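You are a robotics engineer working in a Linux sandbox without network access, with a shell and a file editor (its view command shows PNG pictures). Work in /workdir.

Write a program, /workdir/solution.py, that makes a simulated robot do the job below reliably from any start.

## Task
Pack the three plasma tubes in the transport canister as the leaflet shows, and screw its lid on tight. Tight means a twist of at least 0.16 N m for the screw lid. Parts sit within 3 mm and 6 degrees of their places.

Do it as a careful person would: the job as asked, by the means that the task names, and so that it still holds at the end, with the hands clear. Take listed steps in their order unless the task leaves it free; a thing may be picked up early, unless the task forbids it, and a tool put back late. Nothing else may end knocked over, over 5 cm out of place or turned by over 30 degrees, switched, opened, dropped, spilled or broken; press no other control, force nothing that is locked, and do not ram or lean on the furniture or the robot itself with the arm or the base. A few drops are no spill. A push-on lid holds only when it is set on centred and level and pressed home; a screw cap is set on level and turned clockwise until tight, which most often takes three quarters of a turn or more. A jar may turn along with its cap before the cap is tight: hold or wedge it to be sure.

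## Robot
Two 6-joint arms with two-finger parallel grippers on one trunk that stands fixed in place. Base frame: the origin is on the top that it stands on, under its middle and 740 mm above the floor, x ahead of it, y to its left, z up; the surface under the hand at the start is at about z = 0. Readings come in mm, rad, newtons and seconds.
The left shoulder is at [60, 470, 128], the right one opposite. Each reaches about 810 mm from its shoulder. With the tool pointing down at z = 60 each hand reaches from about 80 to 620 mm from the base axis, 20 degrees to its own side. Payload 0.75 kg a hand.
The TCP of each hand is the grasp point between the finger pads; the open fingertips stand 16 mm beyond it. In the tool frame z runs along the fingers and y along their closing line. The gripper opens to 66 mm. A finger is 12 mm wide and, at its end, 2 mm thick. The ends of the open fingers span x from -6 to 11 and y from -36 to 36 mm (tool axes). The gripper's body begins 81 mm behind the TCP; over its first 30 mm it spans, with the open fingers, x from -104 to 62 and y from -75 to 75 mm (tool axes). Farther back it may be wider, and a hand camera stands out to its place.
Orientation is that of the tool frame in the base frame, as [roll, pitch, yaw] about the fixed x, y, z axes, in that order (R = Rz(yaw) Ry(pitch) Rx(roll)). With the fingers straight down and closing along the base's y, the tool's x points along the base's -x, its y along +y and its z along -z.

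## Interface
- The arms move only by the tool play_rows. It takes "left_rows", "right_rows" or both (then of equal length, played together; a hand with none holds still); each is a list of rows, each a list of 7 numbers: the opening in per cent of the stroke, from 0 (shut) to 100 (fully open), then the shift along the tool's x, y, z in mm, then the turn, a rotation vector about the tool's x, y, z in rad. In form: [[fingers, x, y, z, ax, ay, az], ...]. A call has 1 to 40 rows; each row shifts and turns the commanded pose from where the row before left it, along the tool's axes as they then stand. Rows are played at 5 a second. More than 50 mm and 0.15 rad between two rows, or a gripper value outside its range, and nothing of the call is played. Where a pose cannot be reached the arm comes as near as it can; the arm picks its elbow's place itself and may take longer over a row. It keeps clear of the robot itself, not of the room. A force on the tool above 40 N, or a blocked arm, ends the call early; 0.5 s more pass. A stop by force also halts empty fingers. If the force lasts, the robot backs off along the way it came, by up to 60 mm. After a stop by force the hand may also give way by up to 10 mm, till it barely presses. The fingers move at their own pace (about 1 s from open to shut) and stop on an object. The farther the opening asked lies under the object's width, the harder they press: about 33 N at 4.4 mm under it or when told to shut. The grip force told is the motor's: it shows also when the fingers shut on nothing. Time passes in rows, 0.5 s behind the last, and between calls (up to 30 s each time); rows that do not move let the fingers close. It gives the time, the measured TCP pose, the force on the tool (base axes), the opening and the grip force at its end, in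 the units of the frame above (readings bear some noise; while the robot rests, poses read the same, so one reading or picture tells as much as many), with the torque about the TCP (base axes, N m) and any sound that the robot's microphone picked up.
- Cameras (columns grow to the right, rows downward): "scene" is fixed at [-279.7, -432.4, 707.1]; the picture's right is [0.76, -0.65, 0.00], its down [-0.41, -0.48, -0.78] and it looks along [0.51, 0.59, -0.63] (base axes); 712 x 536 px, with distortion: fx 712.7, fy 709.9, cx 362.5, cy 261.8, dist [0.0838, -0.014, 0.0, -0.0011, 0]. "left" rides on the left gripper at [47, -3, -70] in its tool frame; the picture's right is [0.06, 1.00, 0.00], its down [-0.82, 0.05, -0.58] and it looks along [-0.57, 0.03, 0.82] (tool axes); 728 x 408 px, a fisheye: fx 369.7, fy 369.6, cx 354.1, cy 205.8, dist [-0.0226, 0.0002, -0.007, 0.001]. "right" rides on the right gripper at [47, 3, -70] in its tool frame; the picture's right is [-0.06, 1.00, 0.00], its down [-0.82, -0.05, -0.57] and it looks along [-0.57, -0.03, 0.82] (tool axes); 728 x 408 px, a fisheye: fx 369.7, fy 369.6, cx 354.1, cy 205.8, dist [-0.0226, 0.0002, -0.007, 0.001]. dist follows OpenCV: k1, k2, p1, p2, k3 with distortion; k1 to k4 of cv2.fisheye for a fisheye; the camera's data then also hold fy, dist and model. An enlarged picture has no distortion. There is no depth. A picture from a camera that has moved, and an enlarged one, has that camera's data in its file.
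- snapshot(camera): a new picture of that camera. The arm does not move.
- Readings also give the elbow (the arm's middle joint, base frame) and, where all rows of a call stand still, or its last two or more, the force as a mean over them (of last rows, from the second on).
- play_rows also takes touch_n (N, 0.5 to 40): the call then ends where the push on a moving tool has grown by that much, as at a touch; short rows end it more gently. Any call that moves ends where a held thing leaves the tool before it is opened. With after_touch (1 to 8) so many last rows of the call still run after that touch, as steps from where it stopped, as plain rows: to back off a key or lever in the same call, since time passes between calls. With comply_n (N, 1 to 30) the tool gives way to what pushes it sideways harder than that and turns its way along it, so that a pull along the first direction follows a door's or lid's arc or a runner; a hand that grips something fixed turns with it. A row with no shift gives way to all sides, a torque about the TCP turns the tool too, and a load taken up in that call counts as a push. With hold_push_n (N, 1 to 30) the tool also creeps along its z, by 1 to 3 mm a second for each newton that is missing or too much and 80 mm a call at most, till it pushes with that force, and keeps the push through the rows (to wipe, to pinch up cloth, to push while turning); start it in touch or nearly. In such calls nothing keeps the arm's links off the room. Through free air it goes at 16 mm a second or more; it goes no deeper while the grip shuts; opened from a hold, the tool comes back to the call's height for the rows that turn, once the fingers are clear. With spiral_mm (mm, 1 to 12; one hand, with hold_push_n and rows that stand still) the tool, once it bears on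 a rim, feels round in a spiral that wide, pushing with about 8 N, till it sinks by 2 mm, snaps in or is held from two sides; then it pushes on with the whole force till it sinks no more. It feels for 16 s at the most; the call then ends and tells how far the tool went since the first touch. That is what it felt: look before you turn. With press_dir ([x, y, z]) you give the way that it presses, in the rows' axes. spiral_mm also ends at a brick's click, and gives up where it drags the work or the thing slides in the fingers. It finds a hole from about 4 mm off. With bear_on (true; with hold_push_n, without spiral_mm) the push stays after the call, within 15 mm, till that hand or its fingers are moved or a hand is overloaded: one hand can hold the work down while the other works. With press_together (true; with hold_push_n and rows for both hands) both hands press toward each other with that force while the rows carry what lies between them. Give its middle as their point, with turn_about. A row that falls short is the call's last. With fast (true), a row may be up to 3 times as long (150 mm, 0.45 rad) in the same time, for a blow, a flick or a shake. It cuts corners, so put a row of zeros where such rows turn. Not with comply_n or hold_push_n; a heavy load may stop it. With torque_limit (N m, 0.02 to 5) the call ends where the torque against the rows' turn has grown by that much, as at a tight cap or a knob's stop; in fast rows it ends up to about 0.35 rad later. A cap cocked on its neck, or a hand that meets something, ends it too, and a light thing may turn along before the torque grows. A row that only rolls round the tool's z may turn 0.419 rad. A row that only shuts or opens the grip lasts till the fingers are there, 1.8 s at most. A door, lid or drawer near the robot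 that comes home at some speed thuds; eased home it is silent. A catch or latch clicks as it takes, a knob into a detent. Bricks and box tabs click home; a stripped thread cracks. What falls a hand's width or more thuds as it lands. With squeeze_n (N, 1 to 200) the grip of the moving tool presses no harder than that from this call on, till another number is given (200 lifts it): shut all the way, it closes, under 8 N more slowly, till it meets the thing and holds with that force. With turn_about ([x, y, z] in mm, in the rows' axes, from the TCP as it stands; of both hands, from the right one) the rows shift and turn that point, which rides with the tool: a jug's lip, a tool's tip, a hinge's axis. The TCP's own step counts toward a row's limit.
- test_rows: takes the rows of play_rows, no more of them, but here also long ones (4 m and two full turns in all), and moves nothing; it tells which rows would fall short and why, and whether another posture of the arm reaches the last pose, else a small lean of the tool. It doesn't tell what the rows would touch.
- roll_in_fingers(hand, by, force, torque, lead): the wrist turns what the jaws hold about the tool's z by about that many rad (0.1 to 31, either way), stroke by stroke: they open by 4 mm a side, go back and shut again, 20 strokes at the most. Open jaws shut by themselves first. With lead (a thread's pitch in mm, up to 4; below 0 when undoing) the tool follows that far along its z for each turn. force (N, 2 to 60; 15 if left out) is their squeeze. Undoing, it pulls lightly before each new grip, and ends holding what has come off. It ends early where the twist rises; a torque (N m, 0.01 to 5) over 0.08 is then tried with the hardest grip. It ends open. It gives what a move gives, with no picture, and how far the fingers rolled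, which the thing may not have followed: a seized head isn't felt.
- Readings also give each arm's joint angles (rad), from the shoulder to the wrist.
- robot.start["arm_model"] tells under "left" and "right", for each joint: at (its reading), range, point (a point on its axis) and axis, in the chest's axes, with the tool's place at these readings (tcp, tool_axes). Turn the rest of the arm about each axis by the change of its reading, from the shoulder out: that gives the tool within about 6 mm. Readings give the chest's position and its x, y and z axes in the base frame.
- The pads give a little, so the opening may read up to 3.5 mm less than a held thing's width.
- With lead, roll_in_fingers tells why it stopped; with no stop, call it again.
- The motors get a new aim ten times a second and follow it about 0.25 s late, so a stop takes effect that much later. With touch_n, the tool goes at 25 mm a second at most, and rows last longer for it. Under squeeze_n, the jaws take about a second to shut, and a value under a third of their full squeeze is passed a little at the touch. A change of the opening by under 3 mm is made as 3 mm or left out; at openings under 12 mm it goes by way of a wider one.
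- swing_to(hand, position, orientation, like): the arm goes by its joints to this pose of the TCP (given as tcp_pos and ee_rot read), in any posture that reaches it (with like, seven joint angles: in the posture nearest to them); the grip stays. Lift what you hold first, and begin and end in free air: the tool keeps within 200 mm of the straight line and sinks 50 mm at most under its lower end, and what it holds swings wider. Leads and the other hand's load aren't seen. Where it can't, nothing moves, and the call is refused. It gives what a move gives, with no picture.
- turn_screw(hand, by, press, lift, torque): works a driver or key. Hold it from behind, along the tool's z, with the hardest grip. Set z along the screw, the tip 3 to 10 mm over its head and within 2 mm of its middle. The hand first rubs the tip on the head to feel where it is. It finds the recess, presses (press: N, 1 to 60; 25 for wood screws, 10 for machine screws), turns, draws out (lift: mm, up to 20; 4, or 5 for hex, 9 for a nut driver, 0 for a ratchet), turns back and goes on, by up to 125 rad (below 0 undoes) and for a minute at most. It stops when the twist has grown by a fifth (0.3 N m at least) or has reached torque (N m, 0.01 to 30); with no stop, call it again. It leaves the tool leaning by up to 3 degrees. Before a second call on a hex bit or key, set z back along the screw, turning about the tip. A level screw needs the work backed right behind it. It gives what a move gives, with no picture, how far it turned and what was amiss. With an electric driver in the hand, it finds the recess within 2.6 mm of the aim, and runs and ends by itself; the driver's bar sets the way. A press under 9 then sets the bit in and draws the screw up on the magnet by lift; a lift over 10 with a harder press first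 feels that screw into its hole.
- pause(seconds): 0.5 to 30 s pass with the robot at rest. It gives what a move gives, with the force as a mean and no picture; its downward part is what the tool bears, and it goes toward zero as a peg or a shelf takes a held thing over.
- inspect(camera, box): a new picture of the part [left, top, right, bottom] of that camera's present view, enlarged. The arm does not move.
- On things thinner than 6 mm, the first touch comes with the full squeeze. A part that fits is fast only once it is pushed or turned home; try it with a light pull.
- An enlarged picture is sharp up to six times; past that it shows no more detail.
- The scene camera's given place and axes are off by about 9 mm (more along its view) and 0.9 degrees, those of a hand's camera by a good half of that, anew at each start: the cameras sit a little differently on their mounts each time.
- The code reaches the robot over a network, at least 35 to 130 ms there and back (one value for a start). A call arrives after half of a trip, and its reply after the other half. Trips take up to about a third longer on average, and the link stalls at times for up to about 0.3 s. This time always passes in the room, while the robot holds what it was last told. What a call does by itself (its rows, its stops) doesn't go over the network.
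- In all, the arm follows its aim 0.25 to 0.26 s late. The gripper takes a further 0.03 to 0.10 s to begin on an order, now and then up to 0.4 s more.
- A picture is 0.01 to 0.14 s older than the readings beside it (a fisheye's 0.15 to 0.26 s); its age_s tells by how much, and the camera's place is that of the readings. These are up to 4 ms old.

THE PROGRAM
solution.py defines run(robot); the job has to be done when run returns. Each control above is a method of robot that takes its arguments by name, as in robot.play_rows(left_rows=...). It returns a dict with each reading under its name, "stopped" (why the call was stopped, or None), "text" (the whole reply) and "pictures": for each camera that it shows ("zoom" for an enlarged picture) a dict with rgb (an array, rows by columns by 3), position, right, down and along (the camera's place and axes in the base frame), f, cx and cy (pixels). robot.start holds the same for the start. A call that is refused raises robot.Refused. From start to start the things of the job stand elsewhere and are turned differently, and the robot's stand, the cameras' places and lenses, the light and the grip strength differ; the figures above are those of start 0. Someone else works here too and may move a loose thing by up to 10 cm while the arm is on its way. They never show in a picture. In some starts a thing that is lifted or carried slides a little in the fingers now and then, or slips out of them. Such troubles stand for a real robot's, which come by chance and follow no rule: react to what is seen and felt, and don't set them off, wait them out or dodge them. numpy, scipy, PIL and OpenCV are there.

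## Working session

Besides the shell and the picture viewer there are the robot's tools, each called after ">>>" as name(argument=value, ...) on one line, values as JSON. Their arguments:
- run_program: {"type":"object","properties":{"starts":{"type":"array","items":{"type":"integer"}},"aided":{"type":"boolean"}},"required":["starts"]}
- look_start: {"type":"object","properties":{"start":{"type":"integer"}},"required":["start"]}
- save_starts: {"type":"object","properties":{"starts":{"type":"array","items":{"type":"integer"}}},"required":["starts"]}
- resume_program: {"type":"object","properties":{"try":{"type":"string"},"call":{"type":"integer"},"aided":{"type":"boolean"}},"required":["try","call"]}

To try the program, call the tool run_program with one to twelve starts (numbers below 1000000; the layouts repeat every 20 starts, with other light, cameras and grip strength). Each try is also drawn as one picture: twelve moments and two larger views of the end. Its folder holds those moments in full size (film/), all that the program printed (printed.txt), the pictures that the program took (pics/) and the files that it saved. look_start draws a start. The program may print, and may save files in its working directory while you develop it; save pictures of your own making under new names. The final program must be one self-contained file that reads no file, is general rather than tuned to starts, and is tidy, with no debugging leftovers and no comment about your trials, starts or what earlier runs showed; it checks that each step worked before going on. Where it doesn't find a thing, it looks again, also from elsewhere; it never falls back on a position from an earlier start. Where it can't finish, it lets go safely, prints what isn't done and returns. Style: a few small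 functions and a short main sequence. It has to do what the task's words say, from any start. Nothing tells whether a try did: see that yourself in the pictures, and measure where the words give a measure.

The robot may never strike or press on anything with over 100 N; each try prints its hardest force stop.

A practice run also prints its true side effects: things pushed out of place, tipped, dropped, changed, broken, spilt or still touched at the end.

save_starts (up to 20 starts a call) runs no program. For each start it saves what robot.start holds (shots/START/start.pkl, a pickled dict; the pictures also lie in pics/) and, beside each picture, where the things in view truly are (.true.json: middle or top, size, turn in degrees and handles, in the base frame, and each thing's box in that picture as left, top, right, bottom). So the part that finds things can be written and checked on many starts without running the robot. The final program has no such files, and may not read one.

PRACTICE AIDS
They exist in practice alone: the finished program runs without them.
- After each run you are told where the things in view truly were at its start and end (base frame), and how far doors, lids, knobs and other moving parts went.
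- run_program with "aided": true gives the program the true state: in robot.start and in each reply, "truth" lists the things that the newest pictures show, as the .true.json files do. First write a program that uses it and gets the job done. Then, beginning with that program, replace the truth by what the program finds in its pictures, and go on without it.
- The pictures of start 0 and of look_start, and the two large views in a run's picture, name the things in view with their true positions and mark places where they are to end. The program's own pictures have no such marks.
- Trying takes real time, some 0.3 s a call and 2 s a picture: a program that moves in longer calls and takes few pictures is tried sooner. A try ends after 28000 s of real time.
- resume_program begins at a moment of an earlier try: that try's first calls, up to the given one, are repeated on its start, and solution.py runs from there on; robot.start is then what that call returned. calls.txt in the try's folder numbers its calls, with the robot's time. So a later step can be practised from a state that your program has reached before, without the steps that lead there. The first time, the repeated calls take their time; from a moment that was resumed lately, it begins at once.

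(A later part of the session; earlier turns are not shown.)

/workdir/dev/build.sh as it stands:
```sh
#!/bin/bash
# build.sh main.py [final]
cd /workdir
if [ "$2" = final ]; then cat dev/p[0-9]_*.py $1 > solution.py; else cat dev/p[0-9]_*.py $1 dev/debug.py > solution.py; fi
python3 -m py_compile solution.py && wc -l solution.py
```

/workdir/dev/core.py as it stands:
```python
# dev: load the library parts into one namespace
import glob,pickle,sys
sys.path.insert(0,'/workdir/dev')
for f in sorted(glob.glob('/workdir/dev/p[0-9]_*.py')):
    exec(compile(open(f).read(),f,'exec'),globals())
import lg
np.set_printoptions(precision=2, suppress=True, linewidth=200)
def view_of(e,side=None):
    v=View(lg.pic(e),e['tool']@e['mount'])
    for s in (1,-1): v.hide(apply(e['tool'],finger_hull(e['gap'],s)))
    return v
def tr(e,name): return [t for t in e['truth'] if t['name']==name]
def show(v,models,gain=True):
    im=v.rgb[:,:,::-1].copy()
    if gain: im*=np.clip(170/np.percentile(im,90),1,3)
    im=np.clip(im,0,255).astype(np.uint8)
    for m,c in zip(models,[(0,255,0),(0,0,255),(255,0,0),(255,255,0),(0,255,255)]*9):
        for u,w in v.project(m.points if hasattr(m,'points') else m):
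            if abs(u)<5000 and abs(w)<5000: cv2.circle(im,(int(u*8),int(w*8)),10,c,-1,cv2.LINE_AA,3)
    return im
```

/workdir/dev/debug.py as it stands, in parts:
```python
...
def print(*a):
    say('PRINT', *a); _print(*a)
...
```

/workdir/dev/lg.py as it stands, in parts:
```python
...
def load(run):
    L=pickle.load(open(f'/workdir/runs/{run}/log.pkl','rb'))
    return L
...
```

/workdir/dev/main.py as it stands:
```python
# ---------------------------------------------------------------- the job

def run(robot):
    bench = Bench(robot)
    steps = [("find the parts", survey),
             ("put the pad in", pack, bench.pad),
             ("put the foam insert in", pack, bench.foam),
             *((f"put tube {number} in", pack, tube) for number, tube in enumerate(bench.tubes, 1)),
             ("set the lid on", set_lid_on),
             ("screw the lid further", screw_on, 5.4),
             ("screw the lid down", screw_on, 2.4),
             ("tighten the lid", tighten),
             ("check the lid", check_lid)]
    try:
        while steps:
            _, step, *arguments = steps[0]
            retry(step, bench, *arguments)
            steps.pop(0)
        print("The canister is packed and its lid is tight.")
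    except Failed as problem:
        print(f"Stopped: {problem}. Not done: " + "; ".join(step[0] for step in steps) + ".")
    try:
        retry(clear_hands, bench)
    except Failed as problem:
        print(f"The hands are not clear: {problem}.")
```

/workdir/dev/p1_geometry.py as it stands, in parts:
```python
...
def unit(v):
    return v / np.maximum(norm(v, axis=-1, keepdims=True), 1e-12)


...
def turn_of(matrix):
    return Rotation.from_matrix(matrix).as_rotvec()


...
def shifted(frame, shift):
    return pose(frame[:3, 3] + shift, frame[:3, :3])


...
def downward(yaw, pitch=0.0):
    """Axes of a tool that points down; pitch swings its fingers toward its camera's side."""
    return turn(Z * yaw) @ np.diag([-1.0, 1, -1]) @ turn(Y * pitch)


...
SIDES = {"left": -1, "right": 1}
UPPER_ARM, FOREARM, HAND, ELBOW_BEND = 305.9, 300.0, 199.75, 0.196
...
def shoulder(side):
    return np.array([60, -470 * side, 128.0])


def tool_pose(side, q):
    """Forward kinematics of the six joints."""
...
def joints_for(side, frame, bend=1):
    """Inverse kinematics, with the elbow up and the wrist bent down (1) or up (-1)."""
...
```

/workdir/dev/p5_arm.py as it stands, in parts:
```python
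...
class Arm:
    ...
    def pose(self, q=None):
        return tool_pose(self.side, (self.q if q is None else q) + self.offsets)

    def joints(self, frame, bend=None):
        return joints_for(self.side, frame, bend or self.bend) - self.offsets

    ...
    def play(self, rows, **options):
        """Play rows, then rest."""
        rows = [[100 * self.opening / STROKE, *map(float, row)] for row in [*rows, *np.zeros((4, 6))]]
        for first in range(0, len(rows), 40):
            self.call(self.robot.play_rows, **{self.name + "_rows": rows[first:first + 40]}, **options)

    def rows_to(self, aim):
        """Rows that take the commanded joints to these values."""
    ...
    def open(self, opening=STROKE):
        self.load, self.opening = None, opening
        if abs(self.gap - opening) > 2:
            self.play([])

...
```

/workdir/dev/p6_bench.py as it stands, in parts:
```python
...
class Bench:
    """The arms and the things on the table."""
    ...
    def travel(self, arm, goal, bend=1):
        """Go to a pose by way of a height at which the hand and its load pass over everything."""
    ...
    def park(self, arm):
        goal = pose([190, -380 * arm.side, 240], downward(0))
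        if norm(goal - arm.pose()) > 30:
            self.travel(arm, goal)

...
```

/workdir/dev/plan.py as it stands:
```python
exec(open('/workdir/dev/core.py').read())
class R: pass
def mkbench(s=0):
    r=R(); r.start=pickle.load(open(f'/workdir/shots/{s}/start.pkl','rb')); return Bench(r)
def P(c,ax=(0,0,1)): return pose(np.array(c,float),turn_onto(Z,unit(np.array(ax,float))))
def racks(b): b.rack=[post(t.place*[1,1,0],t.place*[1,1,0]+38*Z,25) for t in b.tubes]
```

View /workdir/tmp/s.png

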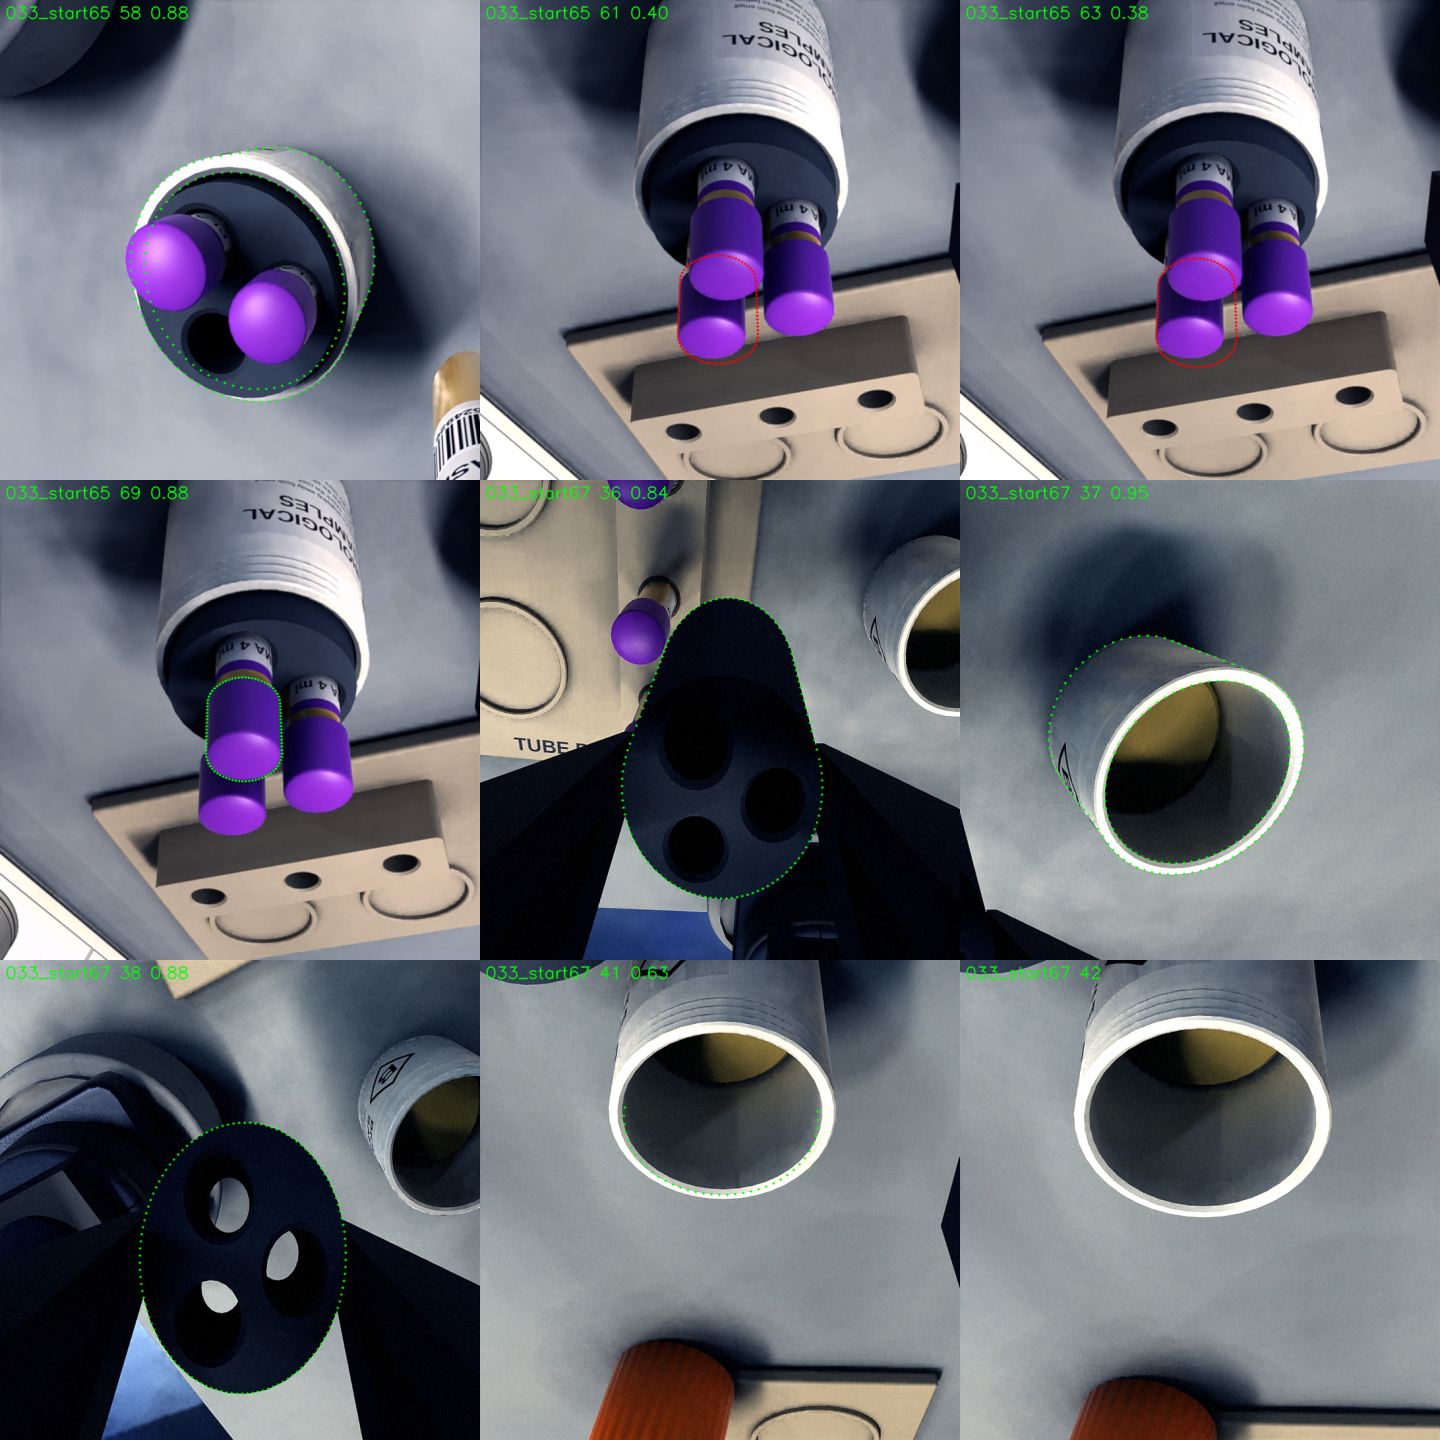

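```bash
cd /workdir && cat tmp/t44.py; python3 tmp/t44.py 033_start67 150 165; grep -h "hover" runs/033_start*/say.txt | sed 's/.*hover//' | tr -d '[]' | awk '{e=sqrt($1*$1+$2*$2); printf "%.1f ", e}'; echo; echo; grep -h "hover" runs/032_start*/say.txt | sed 's/.*hover//' | tr -d '[]' | awk '{e=sqrt($1*$1+$2*$2); printf "%.1f ", e}'
```

```text
exec(open('/workdir/dev/plan.py').read())
import pickle,sys
M=pickle.load(open(f'/workdir/runs/{sys.argv[1]}/moves.pkl','rb'))
for m in M:
    if int(sys.argv[2])<=m['n']<=int(sys.argv[3]):
        s=SIDES[m['arm']]
        f=tool_pose(s,m['q']); pts=apply(f,hand_points(m['gap']))
        a=tool_pose(s,m['aim'])
        print(m['n'], m['at'].round(1), m['q'].round(2), 'aim-q',((m['aim']-m['q'])*1e3).round(), m['F'], [round(gap_to(s,pts).min()) for s in STAND[:2]])
152 [144.5 -39.3 167.9] [ 1.39  0.6   0.89  0.03  1.66 -1.73] aim-q [ -3.  -4. -20.   4.   9.  -2.] [-3.3, 19.7, -6.2] [91, 90]
153 [143.8 -38.2 123.5] [ 1.39  0.59  1.04  0.03  1.52 -1.73] aim-q [ -0. -27. -12.   0.   1.  -3.] [2.9, -15.0, 3.5] [80, 77]
154 [144.1 -38.4 115.5] [ 1.39  0.59  1.07  0.03  1.49 -1.73] aim-q [  1. -28. -15.  -3.   3.   2.] [2.9, -15.8, 1.9] [77, 75]
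155 [144.5 -38.  116.4] [ 1.39  0.59  1.07  0.03  1.49 -1.73] aim-q [  3. -29. -25.  -2.   9.   6.] [0.1, 1.3, -4.0] [78, 75]
156 [144.6 -40.7 121.6] [ 1.39  0.59  1.05  0.03  1.5  -1.73] aim-q [  5. -30. -11.  -2.  -4.   8.] [-1.6, 5.9, -4.2] [78, 77]
157 [142.8 -39.3 116.5] [ 1.4   0.59  1.07  0.03  1.49 -1.73] aim-q [  3. -30. -14.  -1.   4.   9.] [2.7, -16.5, 2.2] [76, 74]
158 [142.3 -38.3 117.8] [ 1.4   0.59  1.07  0.03  1.49 -1.72] aim-q [  3. -29. -21.  -3.   8.   2.] [-0.8, 5.5, -5.8] [75, 74]
159 [142.3 -41.2 120.6] [ 1.4   0.59  1.06  0.03  1.49 -1.73] aim-q [  2. -29. -13.  -3.   4.  -2.] [1.8, -9.2, 0.2] [77, 74]
160 [144.4 -39.1 119.8] [ 1.39  0.59  1.06  0.03  1.49 -1.73] aim-q [ -1. -29.  -7.  -2.   6.   0.] [-0.3, 1.3, -2.5] [78, 76]
161 [142.3 -39.4 119.8] [ 1.4   0.59  1.06  0.03  1.49 -1.73] aim-q [  3. -28.  -7.  -1.   1.   2.] [2.5, -10.6, 2.8] [77, 74]
162 [141.9 -39.  113.1] [ 1.4   0.59  1.08  0.03  1.47 -1.73] aim-q [ -5.   1. -11.  -1.   4.  -5.] [0.0, -4.1, 4.9] [75, 72]
163 [143.7 -40.1 108. ] [ 1.4   0.6   1.09  0.03  1.46 -1.73] aim-q [-2. -2.  1.  1. -3. -3.] [1.6, -2.2, 7.0] [74, 72]
164 [143.7 -40.9 101.5] [ 1.39  0.6   1.1   0.03  1.44 -1.73] aim-q [-1. -3.  6.  1. -6. -5.] [1.3, -3.6, 8.7] [72, 70]
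165 [142.2 -38.5 121.6] [ 1.4   0.6   1.04  0.03  1.52 -1.73] aim-q [  4. -40. -24.  -1.  14.   6.] [-1.6, -0.3, -6.3] [78, 75]
0.4 0.1 0.3 0.9 0.3 0.1 0.1 0.1 0.6 0.4 0.1 0.7 0.5 0.4 0.6 0.2 0.4 0.5 0.2 0.2 0.4 0.3 0.2 0.4 0.2 0.6 0.6 0.3 0.4 0.3 0.3 0.7 0.7 0.2 0.5 0.3 0.7 0.5 1.0 0.7 21.6 0.4 0.2 0.4 0.3 0.7 0.1 0.5 0.6 0.5 0.6 0.6 0.3 0.4 0.4 0.8 0.5 0.5 0.4 0.4 0.4 0.6 0.3 0.4 0.6 0.4 0.5 0.3 0.7 0.4 0.2 0.5 0.7 0.2 0.6 

0.3 0.3 0.5 1.4 0.3 2.1 0.8 0.4 0.1 0.3 0.6 0.7 0.4 0.4 0.6 1.5 0.2 0.6 0.5 1.4 0.3 0.3 0.5 0.6 0.2 0.7 0.8 0.5 1.3 0.4 0.2 1.3 0.3 0.4 0.5 0.3 0.5 0.7 0.9 1.1 0.2 0.6 0.6 0.3 0.7 0.5 0.4 0.4 0.4 0.2 0.7 2.9 1.9 0.3 0.2 0.3 0.4 0.4 0.6 0.1 0.7 0.8 1.4 1.4 0.1 0.3 0.4 0.6 0.4 
```

```bash
cd /workdir && for r in 62 78 74 76; do echo == $r; grep -n -B6 -A5 "PRINT the \(tube caught\|lid caught\|pad has left\|left arm was\)" runs/033_start$r/say.txt | cut -d- -f2- | cut -c1-175; done
```

```text
== 62
[236 p57 t445]   see tube [176.5 139.5  48.8] ax[ 0.03 -0.01  1.  ] 0.85 1.00  T[168.0, 137.0, 51.0] t0 y-87.0
[244 p57 t459]   gripped left tube gap 14.50 cost 0.29 bend 1 off [-0.45  1.02 -2.95] q [1.22 0.09 1.94 0.03 1.15 0.71]
[249 p58 t469]   load [ 2.9 -0.3 37.7] ax[ 0.01  0.01 -1.  ] 0.64 0.67 gap 14.50
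[250 p59 t469]   see canister [111.3 -44.8  32.5] ax[-0.02  0.03  1.  ] 0.86 0.50  T[100.0, -46.0, 31.0] t0 y-130.0
[251 p60 t469]   holes 58.00
[257 p60 t480]   hover [ 0.42  0.07 32.35]
84:[259 p60 t483] PRINT the tube caught on the way in; trying again
[262 p61 t490]   load [ 3.  -0.3 37.7] ax[ 0.01  0.01 -1.  ] 0.75 0.66 gap 14.50
[263 p62 t490]   see canister [111.9 -44.7  30.8] ax[-0.03  0.05  1.  ] 0.69 0.53  T[100.0, -46.0, 31.0] t0 y-130.0
[264 p63 t490]   holes 58.00
[268 p63 t497]   hover [ 0.26 -0.37 32.96]
[272 p63 t504]   lowered [ 0.49  0.94 -4.47] [-0.4, -3.9, 5.9]
-
[282 p66 t525]   see lid [ 139.6 -209.2   34.9] ax[0.17 0.03 0.99] 0.97 1.00  T[131.0, -206.0, 34.0] t10 y-111.0
[292 p66 t541]   gripped right lid gap 58.80 cost 1.32 bend 1 off [ 0.72  0.97 -0.63] q [ 1.16 -0.01  2.22  0.21  1.07  0.29]
[296 p67 t552]   load [ 4.8 -0.1 20.3] ax[ 0.    0.02 -1.  ] 0.76 0.78 gap 58.80
[297 p68 t552]   see canister [111.7 -47.6  31.7] ax[ 0.   -0.01  1.  ] 0.90 0.57  T[99.0, -45.0, 31.0] t0 y-130.0
[298 p69 t552]   holes 178.00
[306 p69 t567]   hover [ 0.17 -0.17  7.67]
99:[308 p69 t570] PRINT the lid caught on the way in; trying again
[311 p70 t574]   load [ 3.9 -0.2 20.3] ax[ 0.08  0.01 -1.  ] 0.90 0.78 gap 58.80
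[312 p71 t574]   see canister [111.9 -47.5  31.7] ax[ 0.   -0.01  1.  ] 0.89 0.61  T[100.0, -46.0, 31.0] t0 y-130.0
[313 p72 t574]   holes 176.00
[319 p72 t585]   hover [ 0.02 -0.16  9.24]
[321 p72 t589]   lowered [ 0.08 -0.72  2.3 ] [-0.1, 1.0, 5.0]
== 78
[301 p67 t599]   gripped right lid gap 58.80 cost 1.26 bend 1 off [-0.52  0.81  1.03] q [1.37 0.1  2.03 0.13 1.03 0.45]
[307 p67 t611]   pried
[311 p68 t623]   load [ 3.5 -0.2 24.1] ax[ 0. -0. -1.] 0.93 0.79 gap 58.50
[312 p69 t623]   see canister [163.1  28.8  29.6] ax[ 0.   -0.01  1.  ] 0.93 0.49  T[160.0, 29.0, 31.0] t0 y-121.0
[313 p70 t623]   holes 108.00
[321 p70 t638]   hover [-0.18  0.09  8.55]
102:[323 p70 t642] PRINT the lid caught on the way in; trying again
[326 p71 t646]   load [ 3.5 -0.2 24.1] ax[ 0. -0. -1.] 0.86 0.79 gap 58.50
[327 p72 t646]   see canister [163.3  29.3  30.1] ax[-0.   -0.01  1.  ] 0.90 0.51  T[160.0, 29.0, 31.0] t0 y-121.0
[328 p73 t646]   holes 108.00
[332 p73 t655]   hover [ 0.31 -0.56  8.24]
[333 p73 t657]   lowered [-0.39 -0.74  0.05] [0.5, 2.9, 4.2]
== 74
[95 p31 t204]   stood
[100 p32 t216]   see pad [ 37.5 190.1  15.2] ax[-0.45 -0.06  0.89] 0.99 1.00 FLIP T[33.0, 186.0, 17.0] t27 y175.0
[104 p32 t224]   gripped left pad gap 43.70 cost 1.57 bend 1 off [ 0.17  0.8  -1.39] q [ 1.94  0.15  2.2  -0.4   1.1  -0.43]
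[109 p33 t233]   load [ 2.2  0.1 18.3] ax[ 0.04  0.01 -1.  ] 0.76 0.82 gap 42.20
[110 p34 t233]   see canister [141.9  37.6  28.5] ax[-0. -0.  1.] 0.94 1.00  T[138.0, 34.0, 31.0] t0 y-87.0
[111 p34 t235] STOPPED play_rows stopped in row 6 (left hand): the held thing left the tool; the commanded pose is now the measured one
43:[112 p34 t238] PRINT the pad has left the fingers; trying again
[118 p36 t250]   see pad [77.2 72.5  5.7] ax[0.   0.01 1.  ] 0.99 1.00 FLIP T[75.0, 70.0, 8.0] t180 y-79.0
[122 p37 t263]   see pad [78.7 73.1  6.6] ax[-0.   -0.01  1.  ] 1.00 1.00 FLIP T[75.0, 70.0, 8.0] t180 y-79.0
[129 p37 t276]   gripped left pad gap 43.70 cost 6.16 bend 1 off [-1.79 -0.32 -1.85] q [ 1.38  0.36  1.83  0.36  1.04 -1.94]
[134 p38 t287]   load [4.  0.1 8.9] ax[-0.23  0.01 -0.97] 0.55 0.80 gap 43.10
[141 p38 t300]   stood
-
[160 p41 t335]   lowered [-0.41 -0.22  0.42] [1.2, -2.0, 6.2]
[166 p42 t345]   see canister [141.7  36.6  29.7] ax[-0.  0.  1.] 0.98 1.00  T[139.0, 34.0, 31.0] t0 y-87.0
[167 p43 t345]   excess pad -3.00 T[139.0, 33.0, 12.0] t180 y6.0
[167 p43 t345] STEP foam insert pack
[171 p44 t353]   see foam insert [170.9 374.7  26.2] ax[-0.01  0.01  1.  ] 0.98 1.00  T[168.0, 372.0, 25.0] t0 y-3.0
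[172 p44 t355] SHORT ["left hand out of reach, approached as far as the arm can: row 1 (row 1: the arm would meet the robot's body; short by 15.0 mm and 0.0 rad)"]
60:[173 p44 t357] PRINT the left arm was stopped; trying again
[178 p45 t365]   see foam insert [171.5 375.3  26.2] ax[-0.01  0.01  1.  ] 0.89 1.00  T[168.0, 372.0, 25.0] t0 y-3.0
[181 p45 t371]   gripped left foam insert gap 37.50 cost 2.01 bend 1 off [-0.51  0.35 -1.05] q [ 0.68 -0.55  2.69  0.07  1.02 -0.43]
[186 p46 t382]   load [ 3.6  0.2 28.3] ax[-0. -0. -1.] 0.75 0.79 gap 32.20
[187 p47 t382]   see canister [142.6  37.7  28.7] ax[-0. -0.  1.] 0.97 1.00  T[139.0, 34.0, 31.0] t0 y-87.0
[193 p47 t392]   hover [-0.43  0.16 34.52]
== 76
[66 p25 t135]   see foam insert [263.5 230.2  25.2] ax[-0.02 -0.01  1.  ] 0.98 1.00  T[269.0, 235.0, 25.0] t0 y-66.0
[73 p28 t151]   see lid [  86.9 -221.7   39. ] ax[ 0.01 -0.    1.  ] 0.95 1.00  T[89.0, -220.0, 41.0] t0 y-30.0
[75 p29 t154] STEP pad pack
[80 p30 t168]   see pad [ 81.  226.1  17.3] ax[0.01 0.   1.  ] 0.98 1.00 FLIP T[85.0, 229.0, 18.0] t0 y-82.0
[83 p30 t174]   gripped left pad gap 42.50 cost 1.84 bend 1 off [0.51 0.72 0.23] q [ 1.49 -0.11  2.41 -0.06  0.84  0.18]
[87 p30 t185] STOPPED play_rows stopped in row 5 (left hand): the held thing left the tool; the commanded pose is now the measured one
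37:[88 p30 t188] PRINT the pad has left the fingers; trying again
[94 p32 t199]   see pad [228.5  51.7   7.1] ax[ 0. -0.  1.] 1.00 1.00 FLIP T[234.0, 56.0, 8.0] t0 y-75.0
[98 p33 t211]   see pad [229.4  52.    7.2] ax[0.   0.01 1.  ] 1.00 1.00 FLIP T[234.0, 56.0, 8.0] t0 y-75.0
[102 p33 t219]   gripped left pad gap 43.60 cost 2.54 bend 1 off [-1.16  1.3  -1.48] q [ 1.21  0.47  1.61 -0.06  1.06 -1.94]
[107 p34 t227]   load [ 4.4  0.1 22.8] ax[-0.01 -0.01 -1.  ] 0.82 0.85 gap 41.60
[108 p35 t227]   see canister [135.4  -2.5  30. ] ax[0.   0.01 1.  ] 0.94 1.00  T[140.0, 2.0, 31.0] t0 y-104.0
```

```bash
cd /workdir && ls dev && cat > dev/main_ease.py <<'EOF'


def run(robot):
    bench = Bench(robot)
    arm = bench.left
    bench.park(bench.right)
    rng = np.random.default_rng(1)
    out = []
    for place, yaw in ([145, -40], 0.3), ([140, 200], 0.0):
        home = pose([*place, 190], downward(yaw))
        bench.travel(arm, home)
        for trial in range(60):
            size = (30, 10, 3)[trial % 3]
            mode = (trial // 3) % 2
            goal = shifted(home, rng.uniform(-1, 1, 3) * size) if size == 30 else shifted(arm.pose(), unit(rng.normal(size=3)) * size)
            q0, a0, q = arm.q.copy(), arm.aim.copy(), arm.joints(goal)
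            moving = np.abs(q - q0) > 0.001
            aim = np.where(moving, q + np.where(q > q0, arm.lead[1], arm.lead[0]), arm.aim)
            n = int(norm((goal - arm.pose())[:3, 3]) / 25) + 1
            ts = np.arange(1, n + 1) / n
            if mode:
                ts = np.r_[ts[:-1], 1 - np.array([0.55, 0.25, 0.1, 0.03, 0]) / n]
            arm.play([row for t in ts for row in arm.rows_to(a0 + t * (aim - a0))])
            out.append(np.r_[place[1], size, mode, q0, a0, arm.q, aim])
    np.save('ease.npy', out)
EOF
dev/build.sh dev/main_ease.py
```

```text
build.sh
core.py
debug.py
exp0.py
exp_reach.py
fitkin.py
kin0.py
layouts.py
lg.py
loads.py
main.py
multi.py
mv.py
old
old3
p1_geometry.py
p2_edges.py
p3_parts.py
p4_find.py
p5_arm.py
p6_bench.py
p7_handle.py
p8_pack.py
plan.py
plot.py
sheet.py
show.sh
sub.py
t_base.py
t_close.py
t_phys.py
t_servo.py
truecam.py
vis0.py
1653 solution.py
```

>>> run_program(starts=[67,61], aided=true)

```text
start 67: the program ran to its end; ended at 261 s after 128 calls; force stops 0; side effects: none; picture: runs/034_start67/film.png
truly, at the start (base frame, mm): transport canister middle [150.0, -119.0, 31.0], turned -106.0 degrees; absorbent pad middle [67.0, 121.0, 18.0], turned 168.0 degrees; foam insert middle [248.0, 203.0, 25.0], turned -126.0 degrees; plasma tube middle [108.0, 73.0, 51.0], turned -93.0 degrees; plasma tube middle [148.0, 72.0, 51.0], turned -93.0 degrees; plasma tube middle [188.0, 70.0, 51.0], turned -93.0 degrees; screw lid middle [94.0, -245.0, 35.0], turned 95.0 degrees; canister leaflet middle [413.0, -137.0, 133.0], turned -104.0 degrees; tube board middle [144.0, 112.0, 19.0], turned -93.0 degrees; lid board middle [161.0, -302.0, 7.0], turned -96.0 degrees
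truly, at the end (base frame, mm): transport canister middle [150.0, -119.0, 31.0], turned -106.0 degrees; absorbent pad middle [67.0, 121.0, 18.0], turned 168.0 degrees; foam insert middle [248.0, 203.0, 25.0], turned -126.0 degrees; plasma tube middle [108.0, 73.0, 51.0], turned -93.0 degrees; plasma tube middle [148.0, 72.0, 51.0], turned -93.0 degrees; plasma tube middle [188.0, 70.0, 51.0], turned -93.0 degrees; screw lid middle [94.0, -245.0, 35.0], turned 95.0 degrees; tube board middle [144.0, 112.0, 19.0], turned -93.0 degrees; lid board middle [161.0, -302.0, 7.0], turned -96.0 degrees; canister leaflet middle [413.0, -137.0, 133.0], turned -104.0 degrees

start 61: the program ran to its end; ended at 266 s after 125 calls; force stops 0; side effects: none; picture: runs/034_start61/film.png
truly, at the start (base frame, mm): transport canister middle [171.0, -18.0, 31.0], turned -104.0 degrees; absorbent pad middle [112.0, 268.0, 18.0], turned -95.0 degrees; foam insert middle [234.0, 326.0, 25.0], turned 176.0 degrees; plasma tube middle [105.0, 199.0, 51.0], turned -95.0 degrees; plasma tube middle [145.0, 195.0, 51.0], turned -95.0 degrees; plasma tube middle [185.0, 192.0, 51.0], turned -95.0 degrees; screw lid middle [130.0, -248.0, 41.0], turned -73.0 degrees; canister leaflet middle [383.0, 17.0, 133.0], turned -93.0 degrees; lid board middle [126.0, -206.0, 7.0], turned -117.0 degrees; tube board middle [144.0, 235.0, 19.0], turned -95.0 degrees
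truly, at the end (base frame, mm): transport canister middle [171.0, -18.0, 31.0], turned -104.0 degrees; absorbent pad middle [112.0, 268.0, 18.0], turned -95.0 degrees; foam insert middle [234.0, 326.0, 25.0], turned 176.0 degrees; plasma tube middle [105.0, 199.0, 51.0], turned -95.0 degrees; plasma tube middle [145.0, 195.0, 51.0], turned -95.0 degrees; plasma tube middle [185.0, 192.0, 51.0], turned -95.0 degrees; screw lid middle [130.0, -248.0, 41.0], turned -73.0 degrees; tube board middle [144.0, 235.0, 19.0], turned -95.0 degrees; lid board middle [126.0, -206.0, 7.0], turned -117.0 degrees; canister leaflet middle [383.0, 17.0, 133.0], turned -93.0 degrees
```

```bash
cd /workdir && cat > tmp/ease.py <<'EOF'
import numpy as np,sys
np.set_printoptions(precision=0,suppress=True,linewidth=200)
for s in sys.argv[1:]:
    D=np.load(f'/workdir/runs/{s}/ease.npy')
    for y in (-40,200):
        d=D[D[:,0]==y]; size,mode,q0,a0,q,aim=d[:,1],d[:,2],d[:,3:9],d[:,9:15],d[:,15:21],d[:,21:27]
        for j in (0,1,2,4):
            for sg in (1,-1):
                txt=[]
                for m in (0,1):
                    k=(mode==m)&((q-q0)[:,j]*sg>0.001); k=np.flatnonzero(k); k=k[np.argsort(np.abs(q-q0)[k,j])]
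                    e=(aim-q)[k,j]*1e3
                    txt.append(f"{e.mean():5.1f}±{e.std():3.1f} "+" ".join(f"{x:.0f}" for x in e).ljust(55))
                print(s[-2:],y,'j',j,'%+d'%sg,*txt)
EOF
python3 tmp/ease.py 034_start67 034_start61
```

```text
67 -40 j 0 +1   2.7±2.1 7 1 4 2 1 3 2 3 1 3 4 1 0 8 1 5 2 4 -0 2                  2.7±1.1 1 3 3 5 3 3 1 2 3 3 2 3 2 1 3 4 4                      
67 -40 j 0 -1  -2.2±1.9 -5 -2 -3 -1 -1 -2 -0 1 -3 -6                             -2.8±1.9 -1 -5 -4 -3 -4 -2 -3 -4 1 -6 -1 -1                     
67 -40 j 1 +1  -3.0±7.0 3 -9 -10 -5 -5 9 -12 -5 3 7 -10                          -1.5±4.4 -7 -1 -3 -5 4 -2 -5 7                                  
67 -40 j 1 -1 -41.6±4.4 -37 -39 -37 -47 -41 -40 -43 -37 -40 -53 -41 -36 -47 -37 -42 -42 -41 -47 -44.0±5.2 -39 -39 -42 -39 -48 -43 -46 -34 -41 -52 -42 -47 -45 -36 -41 -48 -53 -45 -54 -45 -46
67 -40 j 2 +1  -6.9±9.4 -0 -28 -5 3 -16 -8 1 -13 11 -16 -16 -12 -9 -9 -2 -2 5    -2.3±7.3 -8 3 -7 -5 -6 -3 -1 -9 -20 -6 9 9 -9 -0 2 11 -2 -1     
67 -40 j 2 -1 -20.2±13.4 -16 -24 -9 -16 -6 -20 -46 -2 -16 -36 -41 -11            -18.7±9.7 -5 -17 -11 -25 -8 -16 -20 -15 -20 -14 -34 -40          
67 -40 j 4 +1  10.7±7.0 5 7 6 8 5 15 22 2 8 24 17 10                              6.3±6.8 8 5 -0 11 8 -6 1 7 9 -2 4 6 19 19                      
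67 -40 j 4 -1   1.2±7.1 17 -4 -3 2 5 2 8 2 -12 5 10 3 2 -6 -3 -10                -0.4±4.3 2 2 1 -1 -1 3 -1 10 -9 3 -0 -5 -6 -4 0 -1              
67 200 j 0 +1   0.3±3.5 4 1 1 -4 3 -0 -4 -3 2 7 -3                                1.5±2.8 -2 9 1 1 2 4 1 2 -0 3 -3 -0 1 -1 2 -3 4 3 4            
67 200 j 0 -1  -2.5±3.7 -7 -3 -4 -2 -4 -0 4 3 -2 -1 1 -3 -1 -8 -10               -3.6±2.4 -3 -4 -4 -4 -5 -5 -4 -1 2 -7                           
67 200 j 1 +1  -1.2±3.5 -3 -6 -2 -0 -1 -2 -4 -3 -5 -1 0 8 -4 -1 -2 -2 7 -2       -0.5±2.8 -1 2 2 -0 -6 2 -0 -5 -3 2 2 -3 2 -5 1 1 -2 3 2 -3      
67 200 j 1 -1 -25.5±2.9 -22 -25 -29 -26 -25 -23 -31 -20 -28 -25 -25             -26.8±2.9 -29 -27 -22 -26 -23 -24 -29 -29 -31 -27                
67 200 j 2 +1  -1.1±4.6 2 -1 -4 2 -0 -5 8 -4 -8 1 9 -0 -6 -1 -2 -7 -5            -4.0±3.1 -2 -5 -0 -7 -4 -8 -5 -6 -6 3                           
67 200 j 2 -1 -18.1±5.0 -18 -28 -12 -12 -26 -18 -17 -19 -10 -16 -19 -20 -21     -14.3±3.0 -17 -18 -13 -14 -11 -20 -14 -14 -15 -10 -9 -12 -10 -13 -19 -18 -17 -16 -12 -14
67 200 j 4 +1   7.5±6.3 -2 8 5 -4 6 9 12 18 7 7 2 19 7 10                         7.5±3.4 7 7 14 6 6 12 6 8 12 4 11 5 9 2 2 9                    
67 200 j 4 -1   0.8±3.9 1 2 6 1 1 5 -0 -8 -5 1 3 -2 5                             3.6±2.3 2 3 4 7 2 7 5 5 1 0                                    
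61 -40 j 0 +1   3.5±1.0 4 4 3 4 3 5 2 3 4 4 3 2 4 5 2 3 2 5 5 4                   2.9±0.9 4 3 4 3 2 1 4 1 3 2 2 3 3 4 3 2                        
61 -40 j 0 -1  -1.1±1.6 -2 -0 1 -0 -3 -1 0 -2 -0 -4                              -2.4±1.2 -2 -4 -2 -3 -1 -0 -3 -4 -3 -4 -1 -3                    
61 -40 j 1 +1  -8.1±10.4 -37 1 -3 -5 -4 1 -10 -5 -7 -4 -18                        -7.0±3.4 -8 0 -4 -6 -9 -8 -8 -12                                
61 -40 j 1 -1 -42.0±4.9 -35 -30 -40 -40 -41 -43 -44 -43 -43 -47 -48 -49 -43     -39.5±9.8 -41 -39 -36 -30 -27 -6 -41 -42 -44 -33 -44 -37 -41 -42 -47 -46 -52 -48 -50 -43
61 -40 j 2 +1  -3.3±4.9 -9 -0 -3 -3 -11 -1 -2 -3 -2 -5 -3 -10 -8 1 -7 3 10 -5    -5.2±9.8 -10 -5 -21 -2 3 -9 1 -6 -3 -8 -20 -30 -4 -1 -3 2 12 7 -2
61 -40 j 2 -1 -12.9±9.3 -8 -18 -3 -20 -16 -19 -29 -6 -14 -12 -18 8               -9.6±6.1 -2 -1 -8 -11 -22 -17 -12 -10 -9 -4                     
61 -40 j 4 +1   4.0±6.3 4 8 4 12 9 -4 9 -1 12 4 2 5 -11                           3.9±5.2 10 6 9 2 -4 9 1 14 6 3 4 -2 -0 -4                      
61 -40 j 4 -1  -2.3±3.9 -3 -6 -2 -2 2 -2 -3 -2 4 -3 4 -1 -2 -7 -6 -12 0          -1.3±7.1 -6 -3 1 5 -5 2 -4 10 15 -0 0 -5 -2 -15 -10 -3          
61 200 j 0 +1   3.9±1.5 3 4 1 3 4 5 5 6 2 3 4 6                                   3.7±1.7 5 5 4 2 6 6 3 1 4 3 3 1 7 0 6 2 3 3 5 4                
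61 200 j 0 -1  -0.2±1.6 -4 -2 0 1 -1 2 3 -0 -0 0 1 -1 -2 2 0 -2 -0               -1.2±1.3 -1 1 -1 -3 -1 0 -1 -3                                  
61 200 j 1 +1   0.2±2.9 -1 -6 2 -3 1 4 -0 -1 5 4 -0 -0 -1                        -0.1±2.4 2 -2 -4 1 4 2 -4 -1 2 2 1 0 -2 -2                      
61 200 j 1 -1 -22.3±8.1 2 -27 -26 -25 -24 -21 -27 -25 -24 -25                   -26.7±1.9 -30 -28 -27 -29 -28 -24 -27 -25 -25 -24                
61 200 j 2 +1  -1.5±1.8 -3 1 1 -2 -1 -3 -1 -4 -3 -3 -3 1 -4 -3 -1 0 1             0.0±3.3 1 1 5 -4 -5 4 -1 -0                                    
61 200 j 2 -1 -15.3±1.8 -13 -12 -14 -17 -14 -17 -18 -15 -17 -15 -15 -13 -17     -14.4±2.6 -15 -10 -11 -13 -15 -14 -13 -16 -11 -15 -11 -16 -18 -19 -17 -12 -14 -14 -18
61 200 j 4 +1   5.5±2.2 2 4 4 2 7 7 3 7 8 7 7 8                                   5.9±2.3 4 7 7 6 8 5 6 5 11 2 9 7 6 3 4 4                       
61 200 j 4 -1  -2.3±2.1 0 -6 -5 -4 -2 -1 -3 0 -0 -4 1 -4 -2 -0 -3 -6             -4.1±3.8 1 -9 -8 -7 -5 -2 -2 -0 -8 -3 -1 2 -8 -8                
```

```bash
cd /workdir && cat > tmp/rd.py <<'EOF'
exec(open('/workdir/dev/core.py').read())
for run in '033_start67','033_start61','033_start65':
    L=pickle.load(open(f'/workdir/runs/{run}/log.pkl','rb')); D=[]
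    for e in L:
        R=e['read']
        if e['cam']!='left' or R is None: continue
        j=np.delete(np.array(R['left_joint angles']),2)
        ax=Rotation.from_euler('xyz',R['left_ee_rot']).as_matrix()
        q=joints_for(-1,pose(R['left_tcp_pos'],ax),1 if j[4]>0 else -1)
        f=tool_pose(-1,j)
        D.append(np.r_[(q-j)*1e3,f[:3,3]-R['left_tcp_pos']])
    D=np.array(D); print(run,D.mean(0),D.std(0))
print(L[30]['read'])
for s in '67','61':
    D=np.load(f'/workdir/runs/034_start{s}/ease.npy')
    for y in -40,200:
        d=D[D[:,0]==y]; q0,a0,q,aim=d[:,3:9],d[:,9:15],d[:,15:21],d[:,21:27]
        up=np.sign(aim-a0); e=(aim-q)*1e3
        A=np.c_[np.ones(len(d)),up[:,[0,1,2,4]]]
        res=e-A@np.linalg.lstsq(A,e,rcond=None)[0]
        print(s,y,res.std(0)); print(np.corrcoef(res.T)[[1,2,4]])
        c=np.array([ (lambda m:np.r_[m[:3,3],turn_of(m[:3,:3])*1e3])(inv(tool_pose(-1,x))@tool_pose(-1,x+r/1e3)) for x,r in zip(q,res)]); print('   cart',c.std(0),'autocorr',[round(np.corrcoef(c[1:,k],c[:-1,k])[0,1],2) for k in range(6)])
EOF
python3 tmp/rd.py
```

```text
033_start67 [ 0.28 -0.41  0.53 -0.02 -0.52  0.78  0.1  -0.02 -0.06] [0.69 0.93 1.21 1.09 1.23 1.06 0.31 0.21 0.3 ]
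033_start61 [ 0.    0.01 -0.2   0.04 -0.02  0.71 -0.04  0.05 -0.08] [0.82 0.69 0.81 1.06 1.   1.   0.21 0.18 0.29]
033_start65 [-0.06 -0.24  0.11 -0.2  -0.31  0.83 -0.03  0.02 -0.07] [0.7  0.74 0.98 0.91 0.88 1.3  0.22 0.16 0.27]
{'stopped': None, 'text': "time_s: 173.3\nleft_tcp_pos: [24.4, 141.2, 68.5]\nleft_ee_rot: [2.867, 0.213, 2.065]\nleft_ft_force: [0.1, -1.1, 4.2]\nleft_mean force: [-0.6, -0.98, 4.93]\nleft_wrist_torque: [0.29, -0.07, 0.13]\nleft_finger_gap: 59.1\nleft_grasp_force: 0.0\nleft_joint angles: [1.881, 0.084, 0.0, 2.07, -0.389, 1.079, 1.035]\nleft_elbow: [34.0, 389.0, 422.1]\nright_tcp_pos: [185.2, -375.1, 241.5]\nright_ee_rot: [3.116, -0.011, 3.101]\nright_ft_force: [4.2, 2.8, 1.4]\nright_mean force: [3.5, 3.71, 2.05]\nright_wrist_torque: [0.04, -0.15, -0.04]\nright_finger_gap: 66.0\nright_grasp_force: 0.1\nright_joint angles: [0.613, -0.679, 0.0, 2.108, 0.028, 1.703, 0.656]\nright_elbow: [-55.9, -552.0, 399.0]\nleft joints allow a turn about the tool's z of: [4.014, -1.92]\nchest position: [-0.1, -0.1, 128.0]\nchest axes: [[1.0, 0.0, 0.0], [0.0, 1.0, 0.0], [0.0, 0.0, 1.0]]", 'time_s': 173.3, 'left_tcp_pos': [24.4, 141.2, 68.5], 'left_ee_rot': [2.867, 0.213, 2.065], 'left_ft_force': [0.1, -1.1, 4.2], 'left_mean force': [-0.6, -0.98, 4.93], 'left_wrist_torque': [0.29, -0.07, 0.13], 'left_finger_gap': 59.1, 'left_grasp_force': 0.0, 'left_joint angles': [1.881, 0.084, 0.0, 2.07, -0.389, 1.079, 1.035], 'left_elbow': [34.0, 389.0, 422.1], 'right_tcp_pos': [185.2, -375.1, 241.5], 'right_ee_rot': [3.116, -0.011, 3.101], 'right_ft_force': [4.2, 2.8, 1.4], 'right_mean force': [3.5, 3.71, 2.05], 'right_wrist_torque': [0.04, -0.15, -0.04], 'right_finger_gap': 66.0, 'right_grasp_force': 0.1, 'right_joint angles': [0.613, -0.679, 0.0, 2.108, 0.028, 1.703, 0.656],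 'right_elbow': [-55.9, -552.0, 399.0], "left joints allow a turn about the tool's z of": [4.014, -1.92], 'chest position': [-0.1, -0.1, 128.0], 'chest axes': [[1.0, 0.0, 0.0], [0.0, 1.0, 0.0], [0.0, 0.0, 1.0]]}
67 -40 [1.72 9.02 9.03 2.18 5.4  2.59]
[[-0.    1.   -0.52  0.02  0.39 -0.02]
 [-0.08 -0.52  1.   -0.07 -0.9  -0.06]
 [ 0.    0.39 -0.9   0.07  1.    0.  ]]
   cart [0.86 0.95 3.95 7.53 2.38 1.69] autocorr [np.float64(0.37), np.float64(0.44), np.float64(0.27), np.float64(0.2), np.float64(0.25), np.float64(-0.03)]
67 200 [3.2  4.44 5.27 1.5  4.35 4.12]
[[ 0.09  1.   -0.3  -0.03  0.21  0.02]
 [ 0.01 -0.3   1.    0.02 -0.83 -0.07]
 [-0.01  0.21 -0.83  0.09  1.    0.12]]
   cart [0.89 0.87 1.73 4.56 1.99 2.42] autocorr [np.float64(0.47), np.float64(0.12), np.float64(0.28), np.float64(-0.03), np.float64(0.04), np.float64(0.01)]
61 -40 [1.2  9.63 7.46 1.58 5.54 2.2 ]
[[ 0.05  1.   -0.44 -0.02  0.28  0.  ]
 [-0.25 -0.44  1.    0.1  -0.91 -0.25]
 [ 0.15  0.28 -0.91 -0.18  1.    0.23]]
   cart [0.64 0.87 4.35 8.26 2.08 1.89] autocorr [np.float64(0.21), np.float64(0.12), np.float64(0.24), np.float64(0.28), np.float64(0.03), np.float64(0.04)]
61 200 [1.57 6.94 3.63 2.01 2.94 2.54]
[[ 0.04  1.   -0.43  0.21  0.39  0.12]
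 [-0.04 -0.43  1.   -0.28 -0.72 -0.08]
 [-0.05  0.39 -0.72  0.06  1.   -0.03]]
   cart [0.44 0.86 1.82 6.62 2.99 1.93] autocorr [np.float64(0.17), np.float64(0.13), np.float64(0.14), np.float64(0.02), np.float64(0.29), np.float64(0.03)]
```

```bash
cd /workdir && cat > tmp/lead.py <<'EOF'
exec(open('/workdir/dev/core.py').read())
rows=[]
for f in sorted(glob.glob('/workdir/runs/033_start*/moves.pkl')):
    M=pickle.load(open(f,'rb')); last={}
    for m in M:
        a=m['arm']; s=SIDES[a]
        if a in last and m['at'][2]>120:
            fr=tool_pose(s,m['q']); w=fr[:3,3]-HAND*fr[:3,2]-shoulder(s)
            rows.append(np.r_[int(f.split('start')[1][:2]),s,norm(w[:2]),m['q']-last[a],(m['aim']-m['q'])*1e3,m['q'][1]])
        last[a]=m['q']
D=np.array(rows)
for s in -1,1:
  for j in range(6):
    out=[]
    for sg in -1,1:
        d=D[(D[:,1]==s)&(D[:,3+j]*sg>0.03)]; A=np.c_[np.ones(len(d)),(d[:,2]-400)/100]; e=d[:,9+j]
        x=least_squares(lambda x:A@x-e,[0,0],loss='soft_l1',f_scale=3).x; r=e-A@x
        per=[np.median(r[d[:,0]==k]) for k in np.unique(d[:,0])]
        out.append(f"{x.round(1)} mad {1.48*np.median(np.abs(r)):.1f} between-starts {np.std(per):.1f}")
    print(s,j,*out)
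EOF
python3 tmp/lead.py
```

```text
-1 0 [-2.3  0.6] mad 3.9 between-starts 1.9 [ 2.8 -0.4] mad 3.1 between-starts 1.4
-1 1 [-36.1  -8.6] mad 4.1 between-starts 2.3 [-1.7 -1.9] mad 3.7 between-starts 1.6
-1 2 [-15.2  -1.1] mad 5.5 between-starts 2.2 [-1.  -0.8] mad 3.9 between-starts 2.3
-1 3 [-3.9 -0. ] mad 3.1 between-starts 1.0 [3.4 0.5] mad 3.0 between-starts 1.4
-1 4 [-2.9  0.8] mad 4.1 between-starts 1.6 [5.  0.5] mad 4.2 between-starts 2.0
-1 5 [-3.4 -0.1] mad 4.4 between-starts 2.0 [ 3.6 -0.1] mad 4.3 between-starts 1.7
1 0 [-1.8  0. ] mad 3.7 between-starts 1.6 [ 2.9 -0.2] mad 3.7 between-starts 1.9
1 1 [-37.7  -8.9] mad 4.4 between-starts 1.7 [-3.4 -2.9] mad 4.0 between-starts 1.6
1 2 [-14.1  -0.7] mad 5.6 between-starts 2.0 [-1.3 -0.3] mad 4.3 between-starts 1.6
1 3 [-3.6  0.1] mad 2.9 between-starts 1.2 [2.7 0.3] mad 3.2 between-starts 0.9
1 4 [-2.2  0.5] mad 4.7 between-starts 1.2 [ 6.2 -0.1] mad 5.1 between-starts 1.8
1 5 [-2.7 -0.4] mad 4.8 between-starts 2.4 [ 3.7 -0.4] mad 5.3 between-starts 2.5
```

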